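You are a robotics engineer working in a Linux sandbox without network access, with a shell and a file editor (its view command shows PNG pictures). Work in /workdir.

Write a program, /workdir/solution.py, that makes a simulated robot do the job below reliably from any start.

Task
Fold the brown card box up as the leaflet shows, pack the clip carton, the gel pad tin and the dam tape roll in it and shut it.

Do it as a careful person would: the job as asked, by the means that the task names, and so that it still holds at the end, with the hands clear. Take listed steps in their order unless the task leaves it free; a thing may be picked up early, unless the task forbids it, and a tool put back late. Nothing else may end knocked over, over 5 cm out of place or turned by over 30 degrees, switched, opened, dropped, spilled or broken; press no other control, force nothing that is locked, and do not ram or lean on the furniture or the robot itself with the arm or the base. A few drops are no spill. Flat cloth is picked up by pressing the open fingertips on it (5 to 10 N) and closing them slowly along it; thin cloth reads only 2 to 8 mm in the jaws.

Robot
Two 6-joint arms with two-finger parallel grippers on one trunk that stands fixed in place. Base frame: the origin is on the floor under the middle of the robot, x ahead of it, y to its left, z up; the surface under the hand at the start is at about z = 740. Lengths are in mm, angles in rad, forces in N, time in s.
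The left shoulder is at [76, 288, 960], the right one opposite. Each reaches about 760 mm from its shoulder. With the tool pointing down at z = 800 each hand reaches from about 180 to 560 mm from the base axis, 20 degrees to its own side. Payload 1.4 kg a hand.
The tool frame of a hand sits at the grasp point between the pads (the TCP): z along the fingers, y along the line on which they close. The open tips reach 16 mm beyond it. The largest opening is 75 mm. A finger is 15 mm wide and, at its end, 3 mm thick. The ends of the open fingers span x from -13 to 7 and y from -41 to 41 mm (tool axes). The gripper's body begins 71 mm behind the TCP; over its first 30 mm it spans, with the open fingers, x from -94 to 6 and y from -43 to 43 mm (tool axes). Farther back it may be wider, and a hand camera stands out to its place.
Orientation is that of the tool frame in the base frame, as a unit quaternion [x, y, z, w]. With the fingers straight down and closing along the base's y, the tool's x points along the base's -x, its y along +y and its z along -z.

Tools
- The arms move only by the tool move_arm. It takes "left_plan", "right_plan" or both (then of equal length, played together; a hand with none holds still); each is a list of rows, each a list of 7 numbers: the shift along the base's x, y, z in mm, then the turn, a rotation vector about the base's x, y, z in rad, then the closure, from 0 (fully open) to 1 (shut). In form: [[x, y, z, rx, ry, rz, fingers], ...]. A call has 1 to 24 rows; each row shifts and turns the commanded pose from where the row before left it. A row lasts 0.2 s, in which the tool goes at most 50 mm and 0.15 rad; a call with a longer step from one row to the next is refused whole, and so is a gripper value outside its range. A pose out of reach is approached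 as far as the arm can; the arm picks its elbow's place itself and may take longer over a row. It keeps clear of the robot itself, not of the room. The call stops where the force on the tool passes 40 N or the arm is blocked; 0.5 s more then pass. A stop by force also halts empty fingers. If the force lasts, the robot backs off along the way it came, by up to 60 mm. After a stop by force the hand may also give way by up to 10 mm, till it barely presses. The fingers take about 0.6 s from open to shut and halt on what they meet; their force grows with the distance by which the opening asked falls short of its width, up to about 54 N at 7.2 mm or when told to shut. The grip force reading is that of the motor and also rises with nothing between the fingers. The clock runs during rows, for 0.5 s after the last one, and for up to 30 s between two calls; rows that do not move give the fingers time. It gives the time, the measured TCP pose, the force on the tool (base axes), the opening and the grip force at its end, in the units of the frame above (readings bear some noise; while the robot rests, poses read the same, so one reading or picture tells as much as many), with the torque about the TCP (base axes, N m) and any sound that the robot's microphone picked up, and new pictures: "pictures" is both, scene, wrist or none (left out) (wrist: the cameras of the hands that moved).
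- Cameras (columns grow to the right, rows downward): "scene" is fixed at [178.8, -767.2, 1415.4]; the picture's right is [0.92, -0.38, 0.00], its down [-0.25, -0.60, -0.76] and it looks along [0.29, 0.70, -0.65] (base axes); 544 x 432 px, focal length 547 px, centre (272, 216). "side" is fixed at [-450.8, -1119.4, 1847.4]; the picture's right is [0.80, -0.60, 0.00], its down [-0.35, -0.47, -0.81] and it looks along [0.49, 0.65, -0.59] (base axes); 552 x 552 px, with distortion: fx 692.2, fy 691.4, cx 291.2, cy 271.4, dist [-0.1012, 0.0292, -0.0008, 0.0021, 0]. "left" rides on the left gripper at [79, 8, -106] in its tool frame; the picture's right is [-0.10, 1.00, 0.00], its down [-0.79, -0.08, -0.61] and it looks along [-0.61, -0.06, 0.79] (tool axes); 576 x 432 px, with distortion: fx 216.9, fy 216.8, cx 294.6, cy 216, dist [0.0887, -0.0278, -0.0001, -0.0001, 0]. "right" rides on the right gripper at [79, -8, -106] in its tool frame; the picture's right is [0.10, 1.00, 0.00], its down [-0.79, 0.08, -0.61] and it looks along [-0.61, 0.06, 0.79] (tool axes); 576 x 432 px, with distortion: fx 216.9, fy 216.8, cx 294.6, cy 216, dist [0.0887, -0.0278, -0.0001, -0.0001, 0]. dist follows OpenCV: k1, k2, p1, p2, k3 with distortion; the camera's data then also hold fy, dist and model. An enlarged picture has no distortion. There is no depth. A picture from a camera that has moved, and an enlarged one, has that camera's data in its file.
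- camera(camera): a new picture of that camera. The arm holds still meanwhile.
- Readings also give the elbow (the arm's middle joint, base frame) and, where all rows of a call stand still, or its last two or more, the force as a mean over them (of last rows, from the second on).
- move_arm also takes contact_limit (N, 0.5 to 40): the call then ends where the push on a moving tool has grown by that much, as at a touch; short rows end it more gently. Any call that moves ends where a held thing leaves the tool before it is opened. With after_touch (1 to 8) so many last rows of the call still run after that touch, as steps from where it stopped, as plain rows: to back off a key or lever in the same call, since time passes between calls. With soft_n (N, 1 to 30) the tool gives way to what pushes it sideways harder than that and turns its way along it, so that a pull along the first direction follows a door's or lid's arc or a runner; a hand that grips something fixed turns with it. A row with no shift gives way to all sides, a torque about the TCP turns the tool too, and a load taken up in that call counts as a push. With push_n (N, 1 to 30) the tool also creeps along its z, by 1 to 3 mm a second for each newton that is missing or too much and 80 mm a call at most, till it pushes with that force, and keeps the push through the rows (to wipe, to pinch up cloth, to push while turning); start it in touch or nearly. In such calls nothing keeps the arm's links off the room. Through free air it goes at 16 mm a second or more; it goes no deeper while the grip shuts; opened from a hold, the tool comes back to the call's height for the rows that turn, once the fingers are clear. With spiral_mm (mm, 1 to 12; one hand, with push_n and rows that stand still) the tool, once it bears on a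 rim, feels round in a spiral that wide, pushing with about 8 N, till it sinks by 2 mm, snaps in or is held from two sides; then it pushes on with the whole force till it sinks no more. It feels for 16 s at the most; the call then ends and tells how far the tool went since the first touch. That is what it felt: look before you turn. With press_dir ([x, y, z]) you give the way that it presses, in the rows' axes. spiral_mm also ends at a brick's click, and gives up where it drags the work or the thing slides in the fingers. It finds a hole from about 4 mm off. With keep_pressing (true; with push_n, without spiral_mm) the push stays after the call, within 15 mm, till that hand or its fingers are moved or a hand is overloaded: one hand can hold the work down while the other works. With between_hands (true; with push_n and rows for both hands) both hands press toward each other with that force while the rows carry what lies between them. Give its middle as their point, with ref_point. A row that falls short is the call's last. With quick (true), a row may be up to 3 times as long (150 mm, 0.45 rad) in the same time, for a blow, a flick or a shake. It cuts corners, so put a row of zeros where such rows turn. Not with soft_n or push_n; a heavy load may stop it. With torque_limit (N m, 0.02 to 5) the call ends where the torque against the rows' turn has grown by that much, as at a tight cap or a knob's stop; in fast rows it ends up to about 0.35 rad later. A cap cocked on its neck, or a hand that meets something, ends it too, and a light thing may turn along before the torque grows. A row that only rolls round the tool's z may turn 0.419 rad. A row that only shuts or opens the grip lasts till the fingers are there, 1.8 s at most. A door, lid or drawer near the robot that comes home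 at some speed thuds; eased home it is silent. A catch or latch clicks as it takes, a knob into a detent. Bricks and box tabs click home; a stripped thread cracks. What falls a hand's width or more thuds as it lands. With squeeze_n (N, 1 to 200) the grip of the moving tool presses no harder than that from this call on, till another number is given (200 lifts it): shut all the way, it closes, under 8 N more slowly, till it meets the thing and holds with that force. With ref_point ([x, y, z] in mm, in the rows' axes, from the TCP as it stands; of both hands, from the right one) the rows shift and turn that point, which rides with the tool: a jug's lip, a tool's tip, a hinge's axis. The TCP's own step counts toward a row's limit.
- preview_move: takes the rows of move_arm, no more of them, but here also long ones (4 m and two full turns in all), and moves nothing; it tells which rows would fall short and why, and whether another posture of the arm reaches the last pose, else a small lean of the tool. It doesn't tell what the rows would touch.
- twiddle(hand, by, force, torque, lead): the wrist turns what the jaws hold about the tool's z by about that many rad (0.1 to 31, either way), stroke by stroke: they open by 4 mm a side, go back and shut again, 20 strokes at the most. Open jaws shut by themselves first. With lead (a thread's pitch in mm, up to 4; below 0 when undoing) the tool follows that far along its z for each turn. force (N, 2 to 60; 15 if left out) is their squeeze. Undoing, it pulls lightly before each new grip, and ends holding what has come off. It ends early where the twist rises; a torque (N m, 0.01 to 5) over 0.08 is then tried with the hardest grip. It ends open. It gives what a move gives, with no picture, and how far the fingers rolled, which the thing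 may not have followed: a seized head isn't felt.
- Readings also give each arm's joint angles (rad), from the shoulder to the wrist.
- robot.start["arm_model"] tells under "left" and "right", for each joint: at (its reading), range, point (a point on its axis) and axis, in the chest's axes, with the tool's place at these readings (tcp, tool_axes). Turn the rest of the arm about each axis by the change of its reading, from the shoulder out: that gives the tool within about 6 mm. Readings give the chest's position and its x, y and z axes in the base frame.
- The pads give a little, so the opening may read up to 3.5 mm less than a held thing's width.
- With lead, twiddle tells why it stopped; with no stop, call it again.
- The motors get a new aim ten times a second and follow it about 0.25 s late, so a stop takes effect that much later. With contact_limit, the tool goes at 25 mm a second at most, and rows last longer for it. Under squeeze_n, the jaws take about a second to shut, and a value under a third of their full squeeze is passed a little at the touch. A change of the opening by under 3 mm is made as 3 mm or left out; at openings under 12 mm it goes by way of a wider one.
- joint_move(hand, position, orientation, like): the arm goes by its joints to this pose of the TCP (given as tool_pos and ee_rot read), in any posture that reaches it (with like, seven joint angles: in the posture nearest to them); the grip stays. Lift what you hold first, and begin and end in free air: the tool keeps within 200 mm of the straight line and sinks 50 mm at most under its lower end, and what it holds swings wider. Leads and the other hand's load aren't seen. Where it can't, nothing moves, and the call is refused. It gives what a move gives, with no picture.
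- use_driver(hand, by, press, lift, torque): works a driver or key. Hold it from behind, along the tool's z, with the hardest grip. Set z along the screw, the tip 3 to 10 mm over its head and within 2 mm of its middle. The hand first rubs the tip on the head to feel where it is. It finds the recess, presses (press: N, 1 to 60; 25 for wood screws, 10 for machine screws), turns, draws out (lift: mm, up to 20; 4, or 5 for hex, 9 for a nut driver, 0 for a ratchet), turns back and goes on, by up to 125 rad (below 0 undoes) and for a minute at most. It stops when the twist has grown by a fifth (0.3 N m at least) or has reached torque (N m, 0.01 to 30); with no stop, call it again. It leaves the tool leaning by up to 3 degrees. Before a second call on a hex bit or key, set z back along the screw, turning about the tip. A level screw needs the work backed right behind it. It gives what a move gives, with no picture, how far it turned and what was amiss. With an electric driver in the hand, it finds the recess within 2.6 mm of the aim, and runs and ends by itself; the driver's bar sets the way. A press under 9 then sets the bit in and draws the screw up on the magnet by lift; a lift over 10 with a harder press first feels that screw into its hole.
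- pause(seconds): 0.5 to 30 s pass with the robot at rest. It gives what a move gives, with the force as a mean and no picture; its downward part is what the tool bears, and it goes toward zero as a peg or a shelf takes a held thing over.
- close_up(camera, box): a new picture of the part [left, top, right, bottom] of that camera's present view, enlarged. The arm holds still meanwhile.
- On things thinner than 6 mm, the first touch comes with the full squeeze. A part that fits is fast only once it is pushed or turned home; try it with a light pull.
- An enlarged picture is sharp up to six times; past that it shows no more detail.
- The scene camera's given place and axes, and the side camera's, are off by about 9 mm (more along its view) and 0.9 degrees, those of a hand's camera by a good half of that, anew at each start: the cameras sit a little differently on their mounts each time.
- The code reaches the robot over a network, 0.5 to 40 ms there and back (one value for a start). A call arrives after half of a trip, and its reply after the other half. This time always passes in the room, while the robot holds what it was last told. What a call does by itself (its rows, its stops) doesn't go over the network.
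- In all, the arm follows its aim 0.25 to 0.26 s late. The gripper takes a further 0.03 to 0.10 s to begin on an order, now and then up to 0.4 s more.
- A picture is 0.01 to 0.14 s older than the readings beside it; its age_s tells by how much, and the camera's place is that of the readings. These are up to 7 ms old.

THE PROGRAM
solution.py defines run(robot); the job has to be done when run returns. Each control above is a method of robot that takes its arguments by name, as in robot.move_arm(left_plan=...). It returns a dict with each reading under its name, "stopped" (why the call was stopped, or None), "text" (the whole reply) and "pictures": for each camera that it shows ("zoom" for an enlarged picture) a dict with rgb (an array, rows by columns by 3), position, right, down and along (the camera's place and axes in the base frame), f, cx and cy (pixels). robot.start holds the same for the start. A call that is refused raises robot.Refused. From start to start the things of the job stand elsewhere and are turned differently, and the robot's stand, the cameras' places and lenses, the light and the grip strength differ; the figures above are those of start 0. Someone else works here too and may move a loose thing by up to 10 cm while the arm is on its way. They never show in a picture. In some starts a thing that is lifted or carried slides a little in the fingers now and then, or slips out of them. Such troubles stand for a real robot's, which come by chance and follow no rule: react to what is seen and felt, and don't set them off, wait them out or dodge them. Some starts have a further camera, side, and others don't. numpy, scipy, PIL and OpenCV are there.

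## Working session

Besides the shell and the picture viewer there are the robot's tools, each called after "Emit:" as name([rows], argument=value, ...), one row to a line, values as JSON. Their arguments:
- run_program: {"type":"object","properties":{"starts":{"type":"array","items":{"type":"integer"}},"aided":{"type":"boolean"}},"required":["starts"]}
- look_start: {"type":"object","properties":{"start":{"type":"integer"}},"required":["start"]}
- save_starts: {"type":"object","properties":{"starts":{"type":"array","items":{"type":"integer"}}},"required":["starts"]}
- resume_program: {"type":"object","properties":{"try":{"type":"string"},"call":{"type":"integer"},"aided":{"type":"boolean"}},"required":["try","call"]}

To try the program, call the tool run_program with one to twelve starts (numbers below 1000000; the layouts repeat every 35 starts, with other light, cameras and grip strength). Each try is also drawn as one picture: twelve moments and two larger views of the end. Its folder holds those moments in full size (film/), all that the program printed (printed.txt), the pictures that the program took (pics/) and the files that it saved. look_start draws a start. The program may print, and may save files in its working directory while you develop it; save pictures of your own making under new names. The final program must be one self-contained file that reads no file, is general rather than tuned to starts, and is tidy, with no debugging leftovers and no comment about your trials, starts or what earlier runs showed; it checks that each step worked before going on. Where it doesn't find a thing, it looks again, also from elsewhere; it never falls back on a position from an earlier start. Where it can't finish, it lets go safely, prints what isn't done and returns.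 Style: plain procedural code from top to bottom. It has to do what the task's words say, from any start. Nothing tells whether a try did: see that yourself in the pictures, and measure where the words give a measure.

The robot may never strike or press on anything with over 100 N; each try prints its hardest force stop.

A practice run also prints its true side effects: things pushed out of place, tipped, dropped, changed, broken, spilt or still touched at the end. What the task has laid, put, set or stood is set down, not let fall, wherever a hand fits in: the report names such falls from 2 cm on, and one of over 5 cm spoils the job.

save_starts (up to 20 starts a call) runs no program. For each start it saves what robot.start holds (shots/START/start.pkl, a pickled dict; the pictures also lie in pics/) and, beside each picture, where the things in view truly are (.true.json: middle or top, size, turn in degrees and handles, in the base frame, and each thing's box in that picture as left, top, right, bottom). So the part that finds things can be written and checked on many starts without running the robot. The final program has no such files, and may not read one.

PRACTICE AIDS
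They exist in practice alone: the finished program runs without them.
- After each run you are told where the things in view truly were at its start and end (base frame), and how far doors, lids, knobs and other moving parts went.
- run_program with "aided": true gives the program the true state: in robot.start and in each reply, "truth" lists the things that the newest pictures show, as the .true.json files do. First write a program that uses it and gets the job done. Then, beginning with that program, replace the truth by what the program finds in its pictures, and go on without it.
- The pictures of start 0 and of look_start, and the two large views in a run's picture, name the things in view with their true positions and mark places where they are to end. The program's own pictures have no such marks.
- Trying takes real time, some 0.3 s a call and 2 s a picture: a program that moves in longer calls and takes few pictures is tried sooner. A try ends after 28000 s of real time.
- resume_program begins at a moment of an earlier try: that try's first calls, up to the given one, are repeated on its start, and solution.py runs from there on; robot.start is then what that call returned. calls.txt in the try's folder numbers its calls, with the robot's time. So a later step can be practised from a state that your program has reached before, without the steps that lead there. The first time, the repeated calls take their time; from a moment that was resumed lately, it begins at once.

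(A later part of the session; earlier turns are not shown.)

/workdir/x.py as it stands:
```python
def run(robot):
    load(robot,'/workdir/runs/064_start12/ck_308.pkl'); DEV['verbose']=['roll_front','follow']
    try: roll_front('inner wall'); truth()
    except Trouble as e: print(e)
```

Emit:
resume_program(try="064_start12", call=308, aided=true)

```text
start 12: the program ran to its end; ended at 812 s after 17 calls; force stops 0; side effects: kit box front is still touched; kit box inner is still touched; kit box left side is still touched; picture: runs/066_start12/film.png
truly, at the start (base frame, mm): brown card box middle [316.0, -39.0, 741.0], turned -86.0 degrees; clip carton middle [433.0, -305.0, 750.0], turned 31.0 degrees; brown card box inside top [318.0, -39.0, 743.0], turned -86.0 degrees; gel pad tin middle [323.0, -341.0, 749.0], turned -97.0 degrees; dam tape roll middle [405.0, 160.0, 749.0], turned -166.0 degrees; brown card box left side middle [308.0, 72.0, 741.0], turned to 0.0 degrees (shut 90.0, open 0.0); brown card box left front ear middle [214.0, 65.0, 741.0], turned to -0.0 degrees (shut 90.0, open 0.0); brown card box front wall middle [223.0, -46.0, 741.0], turned to -0.0 degrees (shut 90.0, open 0.0); brown card box wall top middle [195.0, -48.0, 741.0], turned to -0.0 degrees (shut 90.0, open 0.0); brown card box inner wall middle [168.0, -50.0, 741.0], turned to -0.0 degrees (shut 90.0, open 0.0); brown card box left back ear middle [401.0, 78.0, 741.0], turned to 0.0 degrees (shut 90.0, open 0.0); brown card box back wall middle [410.0, -33.0, 741.0], turned to -0.0 degrees (shut 90.0, open 0.0); brown card box right side middle [324.0, -150.0, 741.0], turned to 0.0 degrees (shut 90.0, open 0.0); brown card box right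 front ear middle [229.0, -157.0, 741.0], turned to -0.0 degrees (shut 90.0, open 0.0); brown card box left lid wing middle [494.0, 74.0, 741.0], turned to 0.0 degrees (shut 90.0, open 0.0); brown card box right back ear middle [417.0, -143.0, 741.0], turned to 0.0 degrees (shut 90.0, open 0.0)
truly, at the end (base frame, mm): brown card box middle [345.0, 3.0, 741.0], turned -1.0 degrees; clip carton middle [403.0, -409.0, 750.0], turned 30.0 degrees; brown card box inside top [345.0, 4.0, 743.0], turned -1.0 degrees; gel pad tin middle [296.0, -407.0, 749.0], turned -97.0 degrees; dam tape roll middle [401.0, 348.0, 749.0], turned -165.0 degrees; brown card box inner wall middle [344.0, -56.0, 773.0], turned to 131.6 degrees (shut 90.0, open 0.0); brown card box front wall middle [343.0, -66.0, 766.0], turned to 90.6 degrees (shut 90.0, open 0.0); brown card box left side middle [259.0, 4.0, 766.0], turned to 91.8 degrees (shut 90.0, open 0.0); brown card box wall top middle [343.0, -64.0, 794.0], turned to 31.1 degrees (shut 90.0, open 0.0); brown card box right front ear middle [401.0, -64.0, 766.0], turned to 90.0 degrees (shut 90.0, open 0.0); brown card box left front ear middle [287.0, -62.0, 765.0], turned to 90.1 degrees (shut 90.0, open 0.0); brown card box left back ear middle [288.0, 70.0, 765.0], turned to 89.8 degrees (shut 90.0, open 0.0); brown card box right side middle [431.0, 1.0, 766.0], turned to 89.8 degrees (shut 90.0, open 0.0); brown card box back wall middle [347.0, 96.0, 742.0], turned to 0.1 degrees (shut 90.0, open 0.0); brown card box right back ear middle [405.0, 67.0, 766.0], turned to 89.3 degrees (shut 90.0, open 0.0); brown card box left lid wing middle [249.0, 190.0, 742.0], turned to 0.3 degrees (shut 90.0, open 0.0)
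truly, parts that move: brown card box left side turns from 90 (shut) to 0 (open) degrees: 0 at the start, 0 to 91.9 on the way, 91.8 at the end; brown card box left front ear turns from 90 (shut) to 0 (open) degrees: -0 at the start, -0 to 91.2 on the way, 90.1 at the end; brown card box front wall turns from 90 (shut) to 0 (open) degrees: -0 at the start, -0.5 to 90.6 on the way, 90.6 at the end; brown card box wall top turns from 90 (shut) to 0 (open) degrees: -0 at the start, -1 to 31.1 on the way, 31.1 at the end; brown card box inner wall turns from 90 (shut) to 0 (open) degrees: -0 at the start, -0 to 137 on the way, 131.6 at the end; brown card box left back ear turns from 90 (shut) to 0 (open) degrees: 0 at the start, 0 to 89.9 on the way, 89.8 at the end; brown card box back wall turns from 90 (shut) to 0 (open) degrees: -0 at the start, -0 to 0.2 on the way, 0.1 at the end; brown card box right side turns from 90 (shut) to 0 (open) degrees: 0 at the start, 0 to 89.8 on the way, 89.8 at the end
```

```bash
cd /workdir; cut -c1-200 runs/066*/log.txt
```

```text
     roll_front:1035 | l at [-85.1 -91.   26.1] err [-2.1 -0.9  0.4] w 1.9 F [  0.   0. -10.] gap 198  T 314  [344.0, 3.0, 742.0] -1.0 0 
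     roll_front:1036 | r at [39.3 -0.7 59.2] err [-0.7 -0.7 -2.8] w 0.0 F [-1.5  0.   1. ] gap 123  T 315  [344.0, 6.0, 741.0] 0.0 0 fw=45.5 iw=28.4 ls=82.2 wt=7.9
     follow:1015 | r at [15.2  1.1 66.8] err [-2.8  1.1 -0.2] w 13.8 F [-2.  0.  0.] gap 109  T 316  [344.0, 6.0, 741.0] 0.0 0 fw=69.2 iw=25.0 wt=6.0
     roll_front:1038 | l at [-85.6 -87.6  25.6] err [-2.6 -1.3 -0.4] w 1.9 F [  0.   0. -10.] gap 100  T 317  [344.0, 6.0, 742.0] 0.0 0 ls=91.8
     follow:1015 | r at [-9.9  1.1 76.8] err [-9.9  1.1  7.8] w 30.0 F [-3.4 -0.1  0.1] gap 84  T 318  [344.0, 6.0, 741.0] 0.0 0 fw=87.0
     follow:1015 | r at [-23.9   0.9  71.9] err [-9.9  0.9  3.9] w 42.4 F [-3.2 -0.1 -4.6] gap 79  T 319  [344.0, 6.0, 741.0] 0.0 0 fw=90.6 iw=36.8 wt=12.3
     follow:1015 | r at [-21.7   0.6  53.4] err [-0.7  0.6 -8.6] w 46.4 F [-0.  -0.2 -9. ] gap 68  T 320  [344.0, 6.0, 741.0] 0.0 0 fw=80.8 iw=84.9 wt=19.3
     follow:1015 | r at [-19.2  -0.3  46.9] err [ 5.8 -0.3 -5.1] w 43.7 F [ 3.1 -0.2 -7. ] gap 48  T 321  [344.0, 6.0, 741.0] 0.0 0 fw=79.1 iw=103.3 rfe=88.4 rs=87.2 wt=17.5
     follow:1015 | r at [-21.5  -0.3  39.2] err [ 6.5 -0.3  0.2] w 40.0 F [ 3.8 -0.2 -4.2] gap 27  T 322  [344.0, 6.0, 741.0] 0.0 0 fw=83.9 iw=116.0 rs=89.4
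     follow:1015 | r at [-22.1  -2.7  24.1] err [ 4.9 -2.7 -2.9] w 35.6 F [ 3.4 -0.2 -3.3] gap 15  T 323  [345.0, 5.0, 741.0] -1.0 0 fw=90.0 iw=135.6 rfe=89.6 wt=15.4
     follow:1015 | r at [-22.   -0.5  14.1] err [-1.  -0.5 -1.9] w 26.2 F [ 2.3 -0.  -2.3] gap 14  T 324  [345.0, 3.0, 741.0] -1.0 0 iw=137.0 lfe=90.0 wt=16.9
   STOP 325 roll_front:1042 stopped in row 4 (right hand): the held thing left the tool; the commanded pose is now the measured one []
a move was cut short (stopped in row 4 (right hand): the held thing left the tool; the commanded pose is now the measured one)
```

```bash
cd /workdir && wc -l q*.py dev.py aid.py x.py dry.py && cat q1.py q2.py
```

```text
  275 q1.py
  335 q2.py
   91 q3.py
   84 q4.py
  380 q5.py
  243 q6.py
   75 dev.py
   18 aid.py
    4 x.py
   61 dry.py
 1566 total
import cv2
import numpy as np
from scipy.ndimage import map_coordinates
from scipy.optimize import least_squares
from scipy.spatial.transform import Rotation

HANDS = ('left', 'right')
SIDE = {'left': 1, 'right': -1}
OTHER = {'left': 'right', 'right': 'left'}
TABLE = 740.0
UP = np.array([0, 0, 1.0])
DOWN = np.diag([-1.0, 1, -1])
TIP = np.array([0, 0, 16.0])
S = {}  # what the program knows: readings, aims, calibration, the box and the things


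class Trouble(Exception):
    """A step can't be done or didn't work."""


# ---------------------------------------------------------------- geometry

def vec(*v):
    return np.array(v, float)


def unit(v):
    return np.asarray(v, float) / np.linalg.norm(v)


def rot(v):
    return cv2.Rodrigues(np.asarray(v, float))[0]


def about(axis, degrees):
    return rot(np.radians(degrees) * np.asarray(axis, float))


def rotvec(R):
    return Rotation.from_matrix(R).as_rotvec()


def wrap(degrees):
    return (degrees + 180) % 360 - 180


def heading(v):
    return np.degrees(np.arctan2(v[1], v[0]))


def frame(z, y):
    """Tool axes with the fingers along z, closing along y as nearly as can be."""
    z = unit(z)
    x = unit(np.cross(y, z))
    return np.column_stack([x, np.cross(z, x), z])


# ---------------------------------------------------------------- the arms' kinematics

FLANGE = np.array([[0, 0, 1.0], [0, 1, 0], [-1, 0, 0]])
LOW = vec(-2.6, -1.536, 0.035, -1.536, -1.536, -2.059)
HIGH = vec(2.6, 2.059, 3.054, 1.536, 1.536, 2.059)
WEIGHTS = vec(0, 14.4, 9.6, 4.5, 3.5, 7.4)  # N, of the link after each joint
FLEX = vec(0.6, 0.6, 1.1, 8, 14, 8) / 1000  # rad per N m that a joint gives way unseen by its reading


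def forward(hand, q):
    """The TCP's place and axes for joint angles q, with a point and the axis of each joint."""
    R = rot([0, 0, q[0]])
    p = vec(60, 300 * SIDE[hand], 960)
    points, axes = [p], [UP]
    p = p + 20 * R[:, 0]
    for angle, link in ((q[1], [0, 0, 264]), (q[2] - np.pi / 2, [245, 0, 60]), (q[3], [74, 0, 0])):
        points.append(p)
        axes.append(R[:, 1])
        R = R @ rot([0, angle, 0])
        p = p + R @ link
    R = R @ rot([0, 0, q[4]])
    points += [p, p]
    axes += [R[:, 2], R[:, 0]]
    R = R @ rot([q[5], 0, 0]) @ FLANGE
    return p + 166.3 * R[:, 2] + 44 * R[:, 0], R, np.array(points), np.array(axes)


def inverse(hand, p, R):
    """Joint angles for a pose of the TCP, or None beyond the arm's length."""
    wrist = p - 166.3 * R[:, 2] - 44 * R[:, 0] - [60, 300 * SIDE[hand], 960]
    swing = np.arctan2(wrist[1], wrist[0])
    M = rot([0, 0, -swing]) @ R @ FLANGE.T
    pitch = np.arctan2(-M[2, 0], M[0, 0])
    out = np.hypot(wrist[0], wrist[1]) - 20 - 74 * np.cos(pitch)
    up = wrist[2] + 74 * np.sin(pitch)
    span, upper, fore = np.hypot(out, up), 264, 252.24
    if not 30 < span < upper + fore - 0.5:
        return None
    a = np.arctan2(up, out) + np.arccos((upper ** 2 + span ** 2 - fore ** 2) / (2 * upper * span))
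    b = np.arctan2(up - upper * np.sin(a), out - upper * np.cos(a)) - np.arctan2(60, 245)
    return vec(swing, np.pi / 2 - a, a - b, pitch + b, np.arcsin(np.clip(M[1, 0], -1, 1)), np.arctan2(-M[1, 2], M[1, 1]))


def torques(hand, q, force, at):
    """The joints' torques (N m) from the arm's weight, and those that press with a force at the tool's point `at`."""
    p, R, points, axes = forward(hand, q)
    middles = np.vstack([points[0], (points[1:4] + points[2:5]) / 2, points[4] + 20 * R[:, 2], p + R @ [-30, 0, -100]])
    moments = np.cumsum((WEIGHTS[:, None] * middles)[::-1], 0)[::-1] - np.cumsum(WEIGHTS[::-1])[::-1, None] * points
    return (axes[:, 1] * moments[:, 0] - axes[:, 0] * moments[:, 1]) / 1000, np.cross(axes, p + R @ at - points) @ force / 1000


def mount(hand, cal):
    """The turn and the shift by which the arm's foot is off its given place."""
    foot, tilt = vec(60, 300 * SIDE[hand], 960), rot([cal[9], cal[10] - 0.013, 0])
    return tilt, foot + cal[6:9] - tilt @ foot


def joints_for(hand, p, R):
    """The joint readings at which the TCP truly has this pose."""
    tilt, shift = mount(hand, S['cal'][hand])
    q = inverse(hand, tilt.T @ (p - shift), tilt.T @ R)
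    return None if q is None else q - S['cal'][hand][:6] - FLEX * torques(hand, q, np.zeros(3), TIP)[0]


def margin(hand, p, R):
    """How far (rad) a pose of the TCP keeps from the joints' ends and from the stretched arm."""
    q = joints_for(hand, p, R)
    return -1.0 if q is None else min((q - LOW).min(), (HIGH - q).min(), q[2] - 0.5)


def read_pose(hand, reply=None):
    reply = reply or S['reply']
    return np.array(reply[hand + '_tool_pos'], float), Rotation.from_quat(reply[hand + '_ee_rot']).as_matrix()


def read_joints(hand, reply=None):
    a, s = (reply or S['reply'])[hand + '_joint angles'], SIDE[hand]
    q = inverse(hand, *read_pose(hand, reply))
    return vec(-s * a[0], a[1], a[3], a[4], s * (a[5] - np.pi / 2), -s * a[6]) if q is None else q


def true_pose(hand, q=None, cal=None, force=np.zeros(3), at=TIP):
    """Where the TCP truly is at the joint readings q."""
    cal = S['cal'][hand] if cal is None else cal
    q = (read_joints(hand) if q is None else q) + cal[:6]
    weight, press = torques(hand, q, force, at)
    (p, R), (tilt, shift) = forward(hand, q + FLEX * (weight - press / 2))[:2], mount(hand, cal)
    return tilt @ p + shift, tilt @ R


def place_of(hand, at=TIP):
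    p, R = true_pose(hand, force=S['arm'][hand]['force'], at=S['arm'][hand]['at'])
    return p + R @ at


# ---------------------------------------------------------------- motion

STIFF = vec(80, 80, 80, 10, 10, 10)  # N m per rad
LAG = np.array([[-5, -17, -19, -15, -13, -10], [6, 19, 13, 13, 14, 12]]) / 1000  # rad by which each joint trails, either way


def way(p=None, R=None, grip=None, force=None, at=None, seconds=0):
    """A way point: the tool's point `at` goes to p and presses with `force`; what is left out stays."""
    return dict(p=p, R=R, grip=grip, force=force, at=at, seconds=seconds)


def adopt(hand):
    """Take the arm's present pose as its aim."""
    arm = S['arm'][hand]
    arm['sent'] = read_pose(hand)
    arm['p'], arm['R'] = true_pose(hand)
    arm['force'], arm['sense'] = np.zeros(3), np.zeros(6)


def resync(hand):
    """Make sure of what the arm is commanded to, after a call that fell short. The hand must be in free air."""
    p, R = read_pose(hand)
    S['reply'] = S['robot'].joint_move(hand=hand, position=p.tolist(), orientation=Rotation.from_matrix(R).as_quat().tolist())
    adopt(hand)
    S['arm'][hand].update(sent=(p, R), lag=LAG)


def sample(ways, speed, turn):
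    """Cut way points into states 0.2 s apart, as many for each hand."""
    now = {h: {k: S['arm'][h][k] for k in ('p', 'R', 'grip', 'force', 'at')} for h in ways}
    path = {h: [] for h in ways}
    for i in range(max(map(len, ways.values()))):
        legs, seconds = {}, 0.2
        for h in ways:
            w = ways[h][i] if i < len(ways[h]) else way()
            a = now[h]
            b = {k: a[k] if w[k] is None else np.asarray(w[k], float) for k in ('R', 'grip', 'force', 'at')}
            first = a['p'] + a['R'] @ b['at']
            last = first if w['p'] is None else np.asarray(w['p'], float)
            b['p'] = last - b['R'] @ b['at']
            twist = rotvec(b['R'] @ a['R'].T)
            seconds = max(seconds, w['seconds'], np.linalg.norm(last - first) / speed, np.linalg.norm(b['p'] - a['p']) / 200,
                          np.linalg.norm(twist) / turn, np.linalg.norm(b['force'] - a['force']) / 30)
            legs[h], now[h] = (a, b, first, last, twist), b
        count = int(np.ceil(seconds * 5 - 1e-6))
        for h, (a, b, first, last, twist) in legs.items():
            for u in np.arange(1, count + 1) / count:
                R = rot(twist * u) @ a['R']
                path[h].append(dict(p=first + (last - first) * u - R @ b['at'], R=R, at=b['at'],
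                                    grip=float(a['grip'] + (b['grip'] - a['grip']) * u),
                                    force=a['force'] + (b['force'] - a['force']) * u))
    return path


def friction(hand, q):
    """By what factor each joint's friction exceeds its usual value: the shoulder's grows with its load."""
    return vec(1, 0.28 + abs(torques(hand, q, np.zeros(3), TIP)[0][1]) / 10, 1, 1, 1, 1)


def aims(hand, path):
    """Poses to command so that the soft arm follows the path: friction and the wanted force are fed forward."""
    arm = S['arm'][hand]
    before, sense, lag, out = joints_for(hand, arm['p'], arm['R']), arm['sense'], arm['lag'], []
    for state in path:
        q = joints_for(hand, state['p'], state['R'])
        if q is None or (q < LOW).any() or (q > HIGH).any():
            raise Trouble(f'the {hand} hand does not reach {np.round(state["p"])}')
        step, before = q - (q if before is None else before), q
        sense, lag = np.clip(sense + step / 0.002, -1, 1), LAG + (lag - LAG) * np.exp(-np.abs(step) / 0.25)
        press = torques(hand, q, state['force'], state['at'])[1]
        aim = np.clip(q + (lag[0] + (lag[1] - lag[0]) * (sense + 1) / 2) * friction(hand, q) + press * (FLEX / 2 + 1 / STIFF), LOW, HIGH)
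        out.append(dict(state, sense=sense, lag=lag, sent=forward(hand, aim)[:2]))
    return out


def move(ways, speed=200, turn=0.65, hold=2, **options):
    """Run way points, given by hand."""
    ways = {h: w if isinstance(w, list) else [w] for h, w in ways.items()}
    plan = {h: aims(h, path) for h, path in sample(ways, speed, turn).items()}
    sent = {h: S['arm'][h]['sent'] for h in plan}
    rows = []
    for i in range(len(next(iter(plan.values())))):
        step = {h: np.r_[plan[h][i]['sent'][0] - sent[h][0], rotvec(plan[h][i]['sent'][1] @ sent[h][1].T)] for h in plan}
        parts = int(max(max(np.linalg.norm(d[:3]) / 49, np.linalg.norm(d[3:]) / 0.148) for d in step.values())) + 1
        rows += [{h: [*map(float, step[h] / parts), plan[h][i]['grip']] for h in plan}] * parts
        sent = {h: plan[h][i]['sent'] for h in plan}
    rows += [{h: [0.0] * 6 + [plan[h][-1]['grip']] for h in plan}] * hold
    pictures = options.pop('pictures', None)
    for i in range(0, len(rows), 24):
        if pictures and i + 24 >= len(rows):
            options['pictures'] = pictures
        reply = S['reply'] = S['robot'].move_arm(**{h + '_plan': [r[h] for r in rows[i:i + 24]] for h in plan}, **options)
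        if reply['stopped'] or 'short by' in reply['text']:
            for h in plan:
                adopt(h)
                S['arm'][h]['grip'] = rows[i][h][6]
            raise Trouble(f'a move was cut short ({reply["stopped"] or "out of reach"})')
    for h in plan:
        S['arm'][h].update(plan[h][-1])


def settle(*hands, within=1.0):
    """Bring hands that touch nothing nearer to their aims, learning how far each joint trails here."""
    for _ in range(4):
        off = [h for h in hands if np.linalg.norm(place_of(h) - S['arm'][h]['p'] - S['arm'][h]['R'] @ TIP) > within]
        for h in hands:
            arm, q = S['arm'][h], read_joints(h)
            trail, miss = (inverse(h, *arm['sent']) - q) / friction(h, q), joints_for(h, arm['p'], arm['R']) - q
            arm['lag'] = np.where([arm['sense'] < -0.9, arm['sense'] > 0.9], np.clip(trail, LAG - 0.015, LAG + 0.015), arm['lag'])
            if h in off:
                arm['sense'] = np.where(np.abs(miss) > vec(1, 1, 1, 2, 2, 8) / 1000, np.sign(miss), arm['sense'])
        if not off:
            break
        move({h: way() for h in off})


def begin(robot):
    S.clear()
    S.update(robot=robot, reply=robot.start, cal={h: np.zeros(17) for h in HANDS}, views=[], spots=[], tips={h: [] for h in HANDS}, busy=set(), things={})
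    S['arm'] = {h: dict(grip=0.0, at=TIP, lag=LAG) for h in HANDS}
    for h in HANDS:
        adopt(h)


# ---------------------------------------------------------------- the blank

def mirrored(outline):
    return [(-x, y) for x, y in outline[::-1]]


def whole(half):
    return half + mirrored(half)


def blank_panels():
    """Each panel's parent, a point and the axis of its crease, and its outline when flat (x to the right, y to the lid)."""
    panels = {
        'base': (None, None, None, whole([(86.5, -69), (86.5, 69)])),
        'front wall': ('base', (0, -69), (-1, 0), whole([(88, -118), (88, -69)])),
        'wall top': ('front wall', (0, -118), (-1, 0), whole([(84.3, -125), (84.3, -118)])),
        'inner wall': ('wall top', (0, -125), (-1, 0),
                       whole([(31, -172.2), (31, -175.2), (65, -175.2), (65, -172.2), (81, -172.2), (81, -125)])),
        'back wall': ('base', (0, 69), (1, 0), whole([(86.7, 69), (86.7, 118.3)])),
        'lid': ('back wall', (0, 118.3), (1, 0), whole([(82, 118.3), (82, 246.2)])),
        'lid flap': ('lid', (0, 246.2), (1, 0), whole([(77, 246.2), (65.5, 288)]))}
    for s, name, turn in ((1, 'right', list), (-1, 'left', mirrored)):
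        panels[name + ' side'] = ('base', (86.5 * s, 0), (0, -s), turn([(86.5, -66.8), (136, -66.8), (136, 66.8), (86.5, 66.8)]))
        panels[name + ' front ear'] = (name + ' side', (0, -65.6), (-1, 0),
                                       turn([(90, -65.6), (90, -125.5), (124.5, -125.5), (134, -105.5), (134, -65.6)]))
        panels[name + ' back ear'] = (name + ' side', (0, 65.7), (1, 0),
                                      turn([(90, 65.7), (134, 65.7), (134, 102.5), (124.5, 123), (90, 123)]))
        panels[name + ' lid wing'] = ('lid', (82 * s, 0), (0, -s),
                                      turn([(82, 125.5), (89, 127), (99, 133), (108, 144), (117, 159), (123.5, 170.5), (123.5, 225), (82, 240.9)]))
    return panels


def within(outline, x, y):
    outline = np.asarray(outline, float)
    inside = np.zeros(np.shape(x), bool)
    for (x0, y0), (x1, y1) in zip(outline, np.roll(outline, -1, 0)):
        if y0 != y1:
            inside ^= ((y0 > y) != (y1 > y)) & (x < x0 + (y - y0) * (x1 - x0) / (y1 - y0))
    return inside


def edge_points():
    """Points along the panels' edges: panel, place, outward direction, and whether the edge is a crease."""
    slot = [(29.3, -65.2), (29.3, -60.3), (66, -60.3), (66, -65.2)]
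    rows = []
    for i, outline in [*enumerate(p[3] for p in PANELS.values()), (0, slot), (0, mirrored(slot))]:
        outline = np.array(outline, float)
        for a, b in zip(outline, np.roll(outline, -1, 0)):
            count, along = int(np.linalg.norm(b - a) / 4), unit(b - a)
            rows += [[i, *(a + (b - a) * (k + 0.5) / count), along[1], -along[0]] for k in range(count)]
    rows = np.array(rows)
    beyond = (rows[:, 1:3] + 0.4 * rows[:, 3:5]).T
    crease = np.any([within(p[3], *beyond) & (rows[:, 0] != i) for i, p in enumerate(PANELS.values())], 0)
    return rows[:, 0].astype(int), rows[:, 1:3], rows[:, 3:5], crease


PANELS = blank_panels()
INDEX = {name: i for i, name in enumerate(PANELS)}
EDGE_PANEL, EDGE_PLACE, EDGE_OUT, EDGE_CREASE = edge_points()


def flat_box(x, y, yaw):
    return dict(p=vec(x, y, TABLE + 1.5), R=about(UP, yaw), angles=np.zeros(len(PANELS)))  # the base's own angle is its tilt


def panel_frames(box):
    """For each panel the turn and the shift that take its flat coordinates to the base frame."""
    tilt, crease = about([-1, 0, 0], box['angles'][0]), vec(0, 69, 0)
    turns, shifts = [box['R'] @ tilt], [box['p'] + box['R'] @ (crease - tilt @ crease)]
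    for degrees, (parent, point, axis, _) in list(zip(box['angles'], PANELS.values()))[1:]:
        R, t = turns[INDEX[parent]], shifts[INDEX[parent]]
        fold, point = about([*axis, 0], degrees), vec(*point, 0)
        turns.append(R @ fold)
        shifts.append(t + R @ (point - fold @ point))
    return np.array(turns), np.array(shifts)


def changed(box, **angles):
    new = dict(box, angles=box['angles'].copy())
    for name, degrees in angles.items():
        new['angles'][INDEX[name.replace('_', ' ')]] = degrees
    return new


def angle(name):
    return S['box']['angles'][INDEX[name]]


def pose_on(box, name, point, R):
    """Where a point and axes of the flat blank lie on their panel."""
    turn, shift = (part[INDEX[name]] for part in panel_frames(box))
    return shift + turn @ point, turn @ R


def outline_points(box):
    """Points along all the panels' edges, as they are folded."""
    turns, shifts = panel_frames(box)
    return shifts[EDGE_PANEL] + np.einsum('nij,nj->ni', turns[EDGE_PANEL, :, :2], EDGE_PLACE)


# ---------------------------------------------------------------- cameras

def project(cam, points):
    d = (np.asarray(points, float) - cam['position']) @ cam['axes']
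    depth = np.maximum(d[..., 2], 1e-3)
    x, y = np.clip(d[..., 0] / depth, -1.9, 1.9), np.clip(d[..., 1] / depth, -1.9, 1.9)
    k1, k2, p1, p2, k3 = cam['dist']
    r2 = np.minimum(x * x + y * y, cam['r2'])
    scale = 1 + k1 * r2 + k2 * r2 ** 2 + k3 * r2 ** 3
    x, y = x * scale + 2 * p1 * x * y + p2 * (r2 + 2 * x * x), y * scale + p1 * (r2 + 2 * y * y) + 2 * p2 * x * y
    return np.stack([x, y], -1) * cam['focal'] + cam['centre']


def camera_of(picture):
    axes = Rotation.from_matrix(np.column_stack([picture['right'], picture['down'], picture['along']])).as_matrix()
    height, width = picture['rgb'].shape[:2]
    return dict(rgb=picture['rgb'], position=np.array(picture['position'], float), axes=axes, size=vec(width, height),
                focal=vec(picture['f'], picture.get('fy') or picture['f']), centre=vec(picture['cx'], picture['cy']),
                dist=np.zeros(5) if picture.get('dist') is None else picture['dist'],
                r2=1.1 * (width ** 2 + height ** 2) / (2 * picture['f']) ** 2)


def nudged(cam, change):
    return dict(cam, position=cam['position'] + change[:3], axes=rot(change[3:6]) @ cam['axes'])


def hand_view(hand, picture):
    """A hand camera's picture with the camera in the tool's axes, and the joints' readings."""
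    cam, (p, R) = camera_of(picture), read_pose(hand)
    return dict(cam, position=R.T @ (cam['position'] - p), axes=R.T @ cam['axes'], hand=hand, joints=read_joints(hand))


def in_base(view, cal=None):
    """The camera of a hand's view, placed in the base frame by the calibration."""
    cal = S['cal'][view['hand']] if cal is None else cal
    cam, (p, R) = nudged(view, cal[11:]), true_pose(view['hand'], view['joints'], cal)
    return dict(cam, position=p + R @ cam['position'], axes=R @ cam['axes'])


def pick(image, pixels, order=1):
    return map_coordinates(image, [pixels[..., 1] - 0.5, pixels[..., 0] - 0.5], order=order, mode='nearest')


def in_picture(cam, pixels, border=4):
    return ((pixels > border) & (pixels < cam['size'] - border)).all(-1)


def brownness(rgb):
    """Red over blue: high on card, low on the table and the robot, whatever the shade."""
    rgb = cv2.GaussianBlur(rgb.astype(np.float32), (0, 0), 0.8) + 12
    return np.log(rgb[..., 0] / rgb[..., 2])


def card_mask(rgb):
    """+1 on card, -1 on bright things of other colours, 0 on dark ones."""
    brown, bright = brownness(rgb), cv2.blur(rgb.max(2), (3, 3)) > 70
    level = cv2.threshold(np.uint8(np.clip(brown[bright], -0.2, 0.8) * 200 + 40), 0, 255, cv2.THRESH_OTSU)[0] / 200 - 0.2
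    return np.where(brown > level, 1, -1).astype(np.float32) * bright


def top_view(cam, image, z, step):
    """An image of the camera laid onto the plane at height z, rows along x and columns along y."""
    x, y = np.meshgrid(np.arange(0, 950, step), np.arange(-700, 700, step), indexing='ij')
    pixels = project(cam, np.stack([x, y, np.full(x.shape, z)], -1))
    uv = np.float32(pixels - 0.5)
    return cv2.remap(image, uv[..., 0], uv[..., 1], cv2.INTER_LINEAR), in_picture(cam, pixels, 1)


def find_blank(cam):
    """The flat blank's place and turn, by its outline anywhere on the table, and how well that matches (up to 1)."""
    step, half = 4, 80
    image, seen = top_view(cam, card_mask(cam['rgb']), TABLE + 3, step)
    image = np.pad(image * seen, half)
    best = (-1,)
    for yaw in range(-180, 180, 3):
        shape = np.zeros((2 * half + 1,) * 2, np.uint8)
        for panel in PANELS.values():
            corners = np.array(panel[3]) @ about(UP, yaw)[:2, :2].T / step + half
            cv2.fillPoly(shape, [np.int32(corners[:, ::-1] * 16)], 1, shift=4)
        template = np.float32(2.0 * shape - cv2.dilate(shape, np.ones((11, 11))))
        score = cv2.matchTemplate(image, template, cv2.TM_CCORR) / np.abs(template).sum()
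        i, j = np.unravel_index(score.argmax(), score.shape)
        best = max(best, (score[i, j], i * step, j * step - 700, yaw))
    return flat_box(*best[1:]), best[0]


def flat_edges(box):
    """The cut edges on the upper face of the flat blank: points and outward directions."""
    cut = ~EDGE_CREASE
    return (np.c_[EDGE_PLACE[cut], np.full(cut.sum(), 1.5)] @ box['R'].T + box['p'],
            np.c_[EDGE_OUT[cut], np.zeros(cut.sum())] @ box['R'].T)


def align_roughly(cam, box, reach):
    """Turn the camera, by up to `reach` degrees, so that the flat blank's outline has card inside and none outside."""
    points, out = flat_edges(box)
    mask = cv2.GaussianBlur(card_mask(cam['rgb']), (0, 0), 1.5)
    pairs = np.stack([points - 6 * out, points + 6 * out])[:, ::3]
    best, turn = -1e9, np.zeros(3)
    for span in (reach, reach / 3):
        centre = turn
        for step in np.stack(np.meshgrid(*[np.linspace(-span, span, n) for n in (11, 11, 5)]), -1).reshape(-1, 3):
            pixels = project(nudged(cam, np.r_[0, 0, 0, cam['axes'] @ np.radians(centre + step)]), pairs)
            values = pick(mask, pixels, 0) * in_picture(cam, pixels).all(0)
            if (values[0] - values[1]).sum() > best:
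                best, turn = (values[0] - values[1]).sum(), centre + step
    return nudged(cam, np.r_[0, 0, 0, cam['axes'] @ np.radians(turn)])


def align(cam, box, reaches=(14, 8, 5, 3, 3)):
    """Move the camera so that the flat blank's outline lies on the picture's edges. Gives it and the count of points that fit."""
    points, out = flat_edges(box)
    rgb = cam['rgb'].astype(np.float32)
    card = cv2.GaussianBlur(rgb[..., 0] - rgb[..., 2], (0, 0), 0.7)
    robot = cv2.dilate(cv2.morphologyEx(np.uint8(rgb.max(2) < 70), cv2.MORPH_OPEN, np.ones((5, 5))), np.ones((7, 7)))
    change, fitting = np.zeros(6), 0
    for reach in reaches:
        now = nudged(cam, change)
        pixels = project(now, points)
        along = project(now, points + np.cross(UP, out)) - pixels
        normal = along[:, ::-1] * [-1, 1] / (np.linalg.norm(along, axis=1)[:, None] + 1e-9)
        offsets = np.arange(-reach - 1, reach + 1.1, 0.5)
        line = pixels[:, None] + normal[:, None] * offsets[:, None]
        profile = pick(card, line)
        drop, offsets = (profile[:, :-4] - profile[:, 4:]) * (1 - pick(robot, line[:, 2:-2], 0)), offsets[2:-2]
        k = np.clip((drop * np.exp(-0.5 * (offsets / reach) ** 2)).argmax(1), 1, len(offsets) - 2)
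        a, b, c = (drop[np.arange(len(k)), k + i] for i in (-1, 0, 1))
        found = pixels + normal * (offsets[k] + np.clip(0.25 * (a - c) / np.minimum(a - 2 * b + c, -1e-6), -0.5, 0.5))[:, None]
        ok = in_picture(cam, pixels) & (b > 12) & (a > 0) & (c > 0)
        if ok.sum() < 30:
            return cam, 0
        fit = least_squares(lambda v: np.r_[((project(nudged(cam, v), points[ok]) - found[ok]) * normal[ok]).sum(1), v / ([30] * 3 + [0.1] * 3)],
                            change, loss='cauchy', f_scale=reach / 6, x_scale=[1] * 3 + [0.005] * 3, max_nfev=15)
        change, fitting = fit.x, int((np.abs(fit.fun[:-6]) < 0.7).sum())
    return nudged(cam, change), fitting


# ---------------------------------------------------------------- calibration

TIP_MARKS = np.array([[5.5, -38.65, 14.5], [5.5, 38.65, 14.5]])  # the open fingers' corners that stand out in their camera
CAL_SPREAD = np.r_[[0.008] * 3, [0.04] * 3, [4] * 3, [0.006] * 2, [6] * 3, [0.006] * 3]  # joints' zeros, arm's foot, camera's mount


def find_tips(view):
    """The pixels of the two open fingers' ends, or None against a dark ground."""
    grey, found = view['rgb'].astype(np.float32).mean(2), []
    for mark in TIP_MARKS:
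        pixel = project(view, mark)
        along, corner = unit(pixel - project(view, mark * [0, 1.04, 0] - [0, 0, 10])), np.int32(pixel) - 32
        patch = cv2.resize(grey[corner[1]:corner[1] + 84, corner[0]:corner[0] + 64], None, fx=4, fy=4, interpolation=cv2.INTER_CUBIC)
        dark = np.percentile(patch, 4)
        labels = cv2.connectedComponents(np.uint8(patch < dark + 30))[1]
        if not labels[-1].any():
            return None
        points = np.argwhere(labels == np.bincount(labels[-1][labels[-1] > 0]).argmax())[:, ::-1]
        x, y = points[(points @ along).argmax()]
        if y < 24 or not 20 <= x < patch.shape[1] - 20:
            return None
        light = np.percentile(patch[y - 24:y + 12, x - 20:x + 20], 65)
        labels = cv2.connectedComponents(np.uint8(patch < (dark + light) / 2 + 3))[1]
        if light < dark + 55 or not labels[y, x]:
            return None
        points = np.argwhere(labels == labels[y, x])[:, ::-1]
        far = points @ along
        end = points[far > far.max() - 12].mean(0)
        found.append((end + along * (far.max() - end @ along) + 0.5) / 4 + corner)
    return np.array(found)


def calibration_errors(values):
    """Misfits of both arms' calibration and the blank's spots to all that the hand cameras have seen."""
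    cal, spots = dict(zip(HANDS, values[:34].reshape(2, 17))), values[34:].reshape(-1, 3)
    errors = [cal[h] / CAL_SPREAD for h in HANDS] + [(spots - S['spots']).ravel() / 1000]
    for view, spot, position, axes in S['views']:
        cam, box = in_base(view, cal[view['hand']]), flat_box(*spots[spot])
        errors.append((cam['position'] + 150 * cam['axes'][:, 2] - box['p'] - box['R'] @ (position + 150 * axes[:, 2])) / 0.7)
        errors.append(cv2.Rodrigues(cam['axes'] @ (box['R'] @ axes).T)[0].ravel() / 0.0025)
    for h in HANDS:
        if S['tips'][h]:
            seen = np.median([tips for _, tips in S['tips'][h]], 0)
            errors.append((project(nudged(S['tips'][h][0][0], cal[h][11:]), TIP_MARKS) - seen).ravel() / 0.3)
    return np.concatenate(errors)


def learn_from(hand, picture, rough):
    """Fit the flat blank in a hand's picture, and improve the calibration and the blank's place by it."""
    view, box = hand_view(hand, picture), S['box']
    tips = find_tips(view) if S['arm'][hand]['grip'] == 0 else None
    if tips is not None:
        S['tips'][hand].append((dict(view, rgb=None), tips))
    cam, fitting = align(align_roughly(in_base(view), box, rough), box)
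    if fitting < 110:
        return False
    S['views'].append((dict(view, rgb=None), len(S['spots']) - 1, box['R'].T @ (cam['position'] - box['p']), box['R'].T @ cam['axes']))
    recalibrate()
    return True


def recalibrate():
    values = np.r_[S['cal']['left'], S['cal']['right'], np.ravel(S['spots'])]
    steps = np.r_[CAL_SPREAD, CAL_SPREAD, np.ones(len(values) - 34)] / 100
    slopes = None
    for _ in range(4):
        errors = calibration_errors(values)
        if slopes is None:
            slopes = np.column_stack([calibration_errors(values + step) - errors for step in np.diag(steps)])
            weights = np.ones(len(errors))
        else:
            weights = (1 + (errors / 3) ** 2) ** -0.5
        values = values - steps * np.linalg.lstsq(slopes * weights[:, None], errors * weights, rcond=None)[0]
    for h, cal in zip(HANDS, values[:34].reshape(2, 17)):
        arm = S['arm'][h]
        q, S['cal'][h] = joints_for(h, arm['p'], arm['R']), cal
        arm['p'], arm['R'] = true_pose(h, q)
    S['spots'] = list(values[34:].reshape(-1, 3))
    S['box'] = flat_box(*S['spots'][-1])


def viewing_poses(hand, count):
    """Poses of the fingertips from which the hand's camera sees much of the blank, with the joints as unlike as can be."""
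    s, points = SIDE[hand], flat_edges(S['box'])[0][::4]
    lens, poses = S['lens'][hand], []
    for x, y, z, lean, pitch, roll in np.stack(np.meshgrid([310, 390, 470], [-60, 40, 140, 240], [815, 870], [-10, 20, 45], [-25, 5], [-65, -20, 25, 70]), -1).reshape(-1, 6):
        R = about([-s, 0, 0], lean) @ about([0, 1, 0], pitch) @ about(UP, roll * s) @ DOWN
        p = vec(x, y * s, z) - R @ TIP
        if margin(hand, p, R) > 0.2 and min((p + R @ [100, 0, -120])[0], (p + R @ [-44, 0, -200])[0]) > 220:
            pixels = project(dict(lens, position=p + R @ lens['position'], axes=R @ lens['axes']), points)
            clear = in_picture(lens, pixels, 10) & (pixels[:, 1] < 190 + 0.6 * np.abs(pixels[:, 0] - 290))
            poses.append((clear.mean(), p + R @ TIP, R, joints_for(hand, p, R)))
    poses = sorted(poses, key=lambda pose: -pose[0])[:max(40, len(poses) // 3)]
    chosen = poses[:1]
    while len(chosen) < count:
        chosen.append(max(poses, key=lambda pose: min(np.linalg.norm(pose[3] - c[3]) for c in chosen)))
    return [pose[1:3] for pose in chosen]
```

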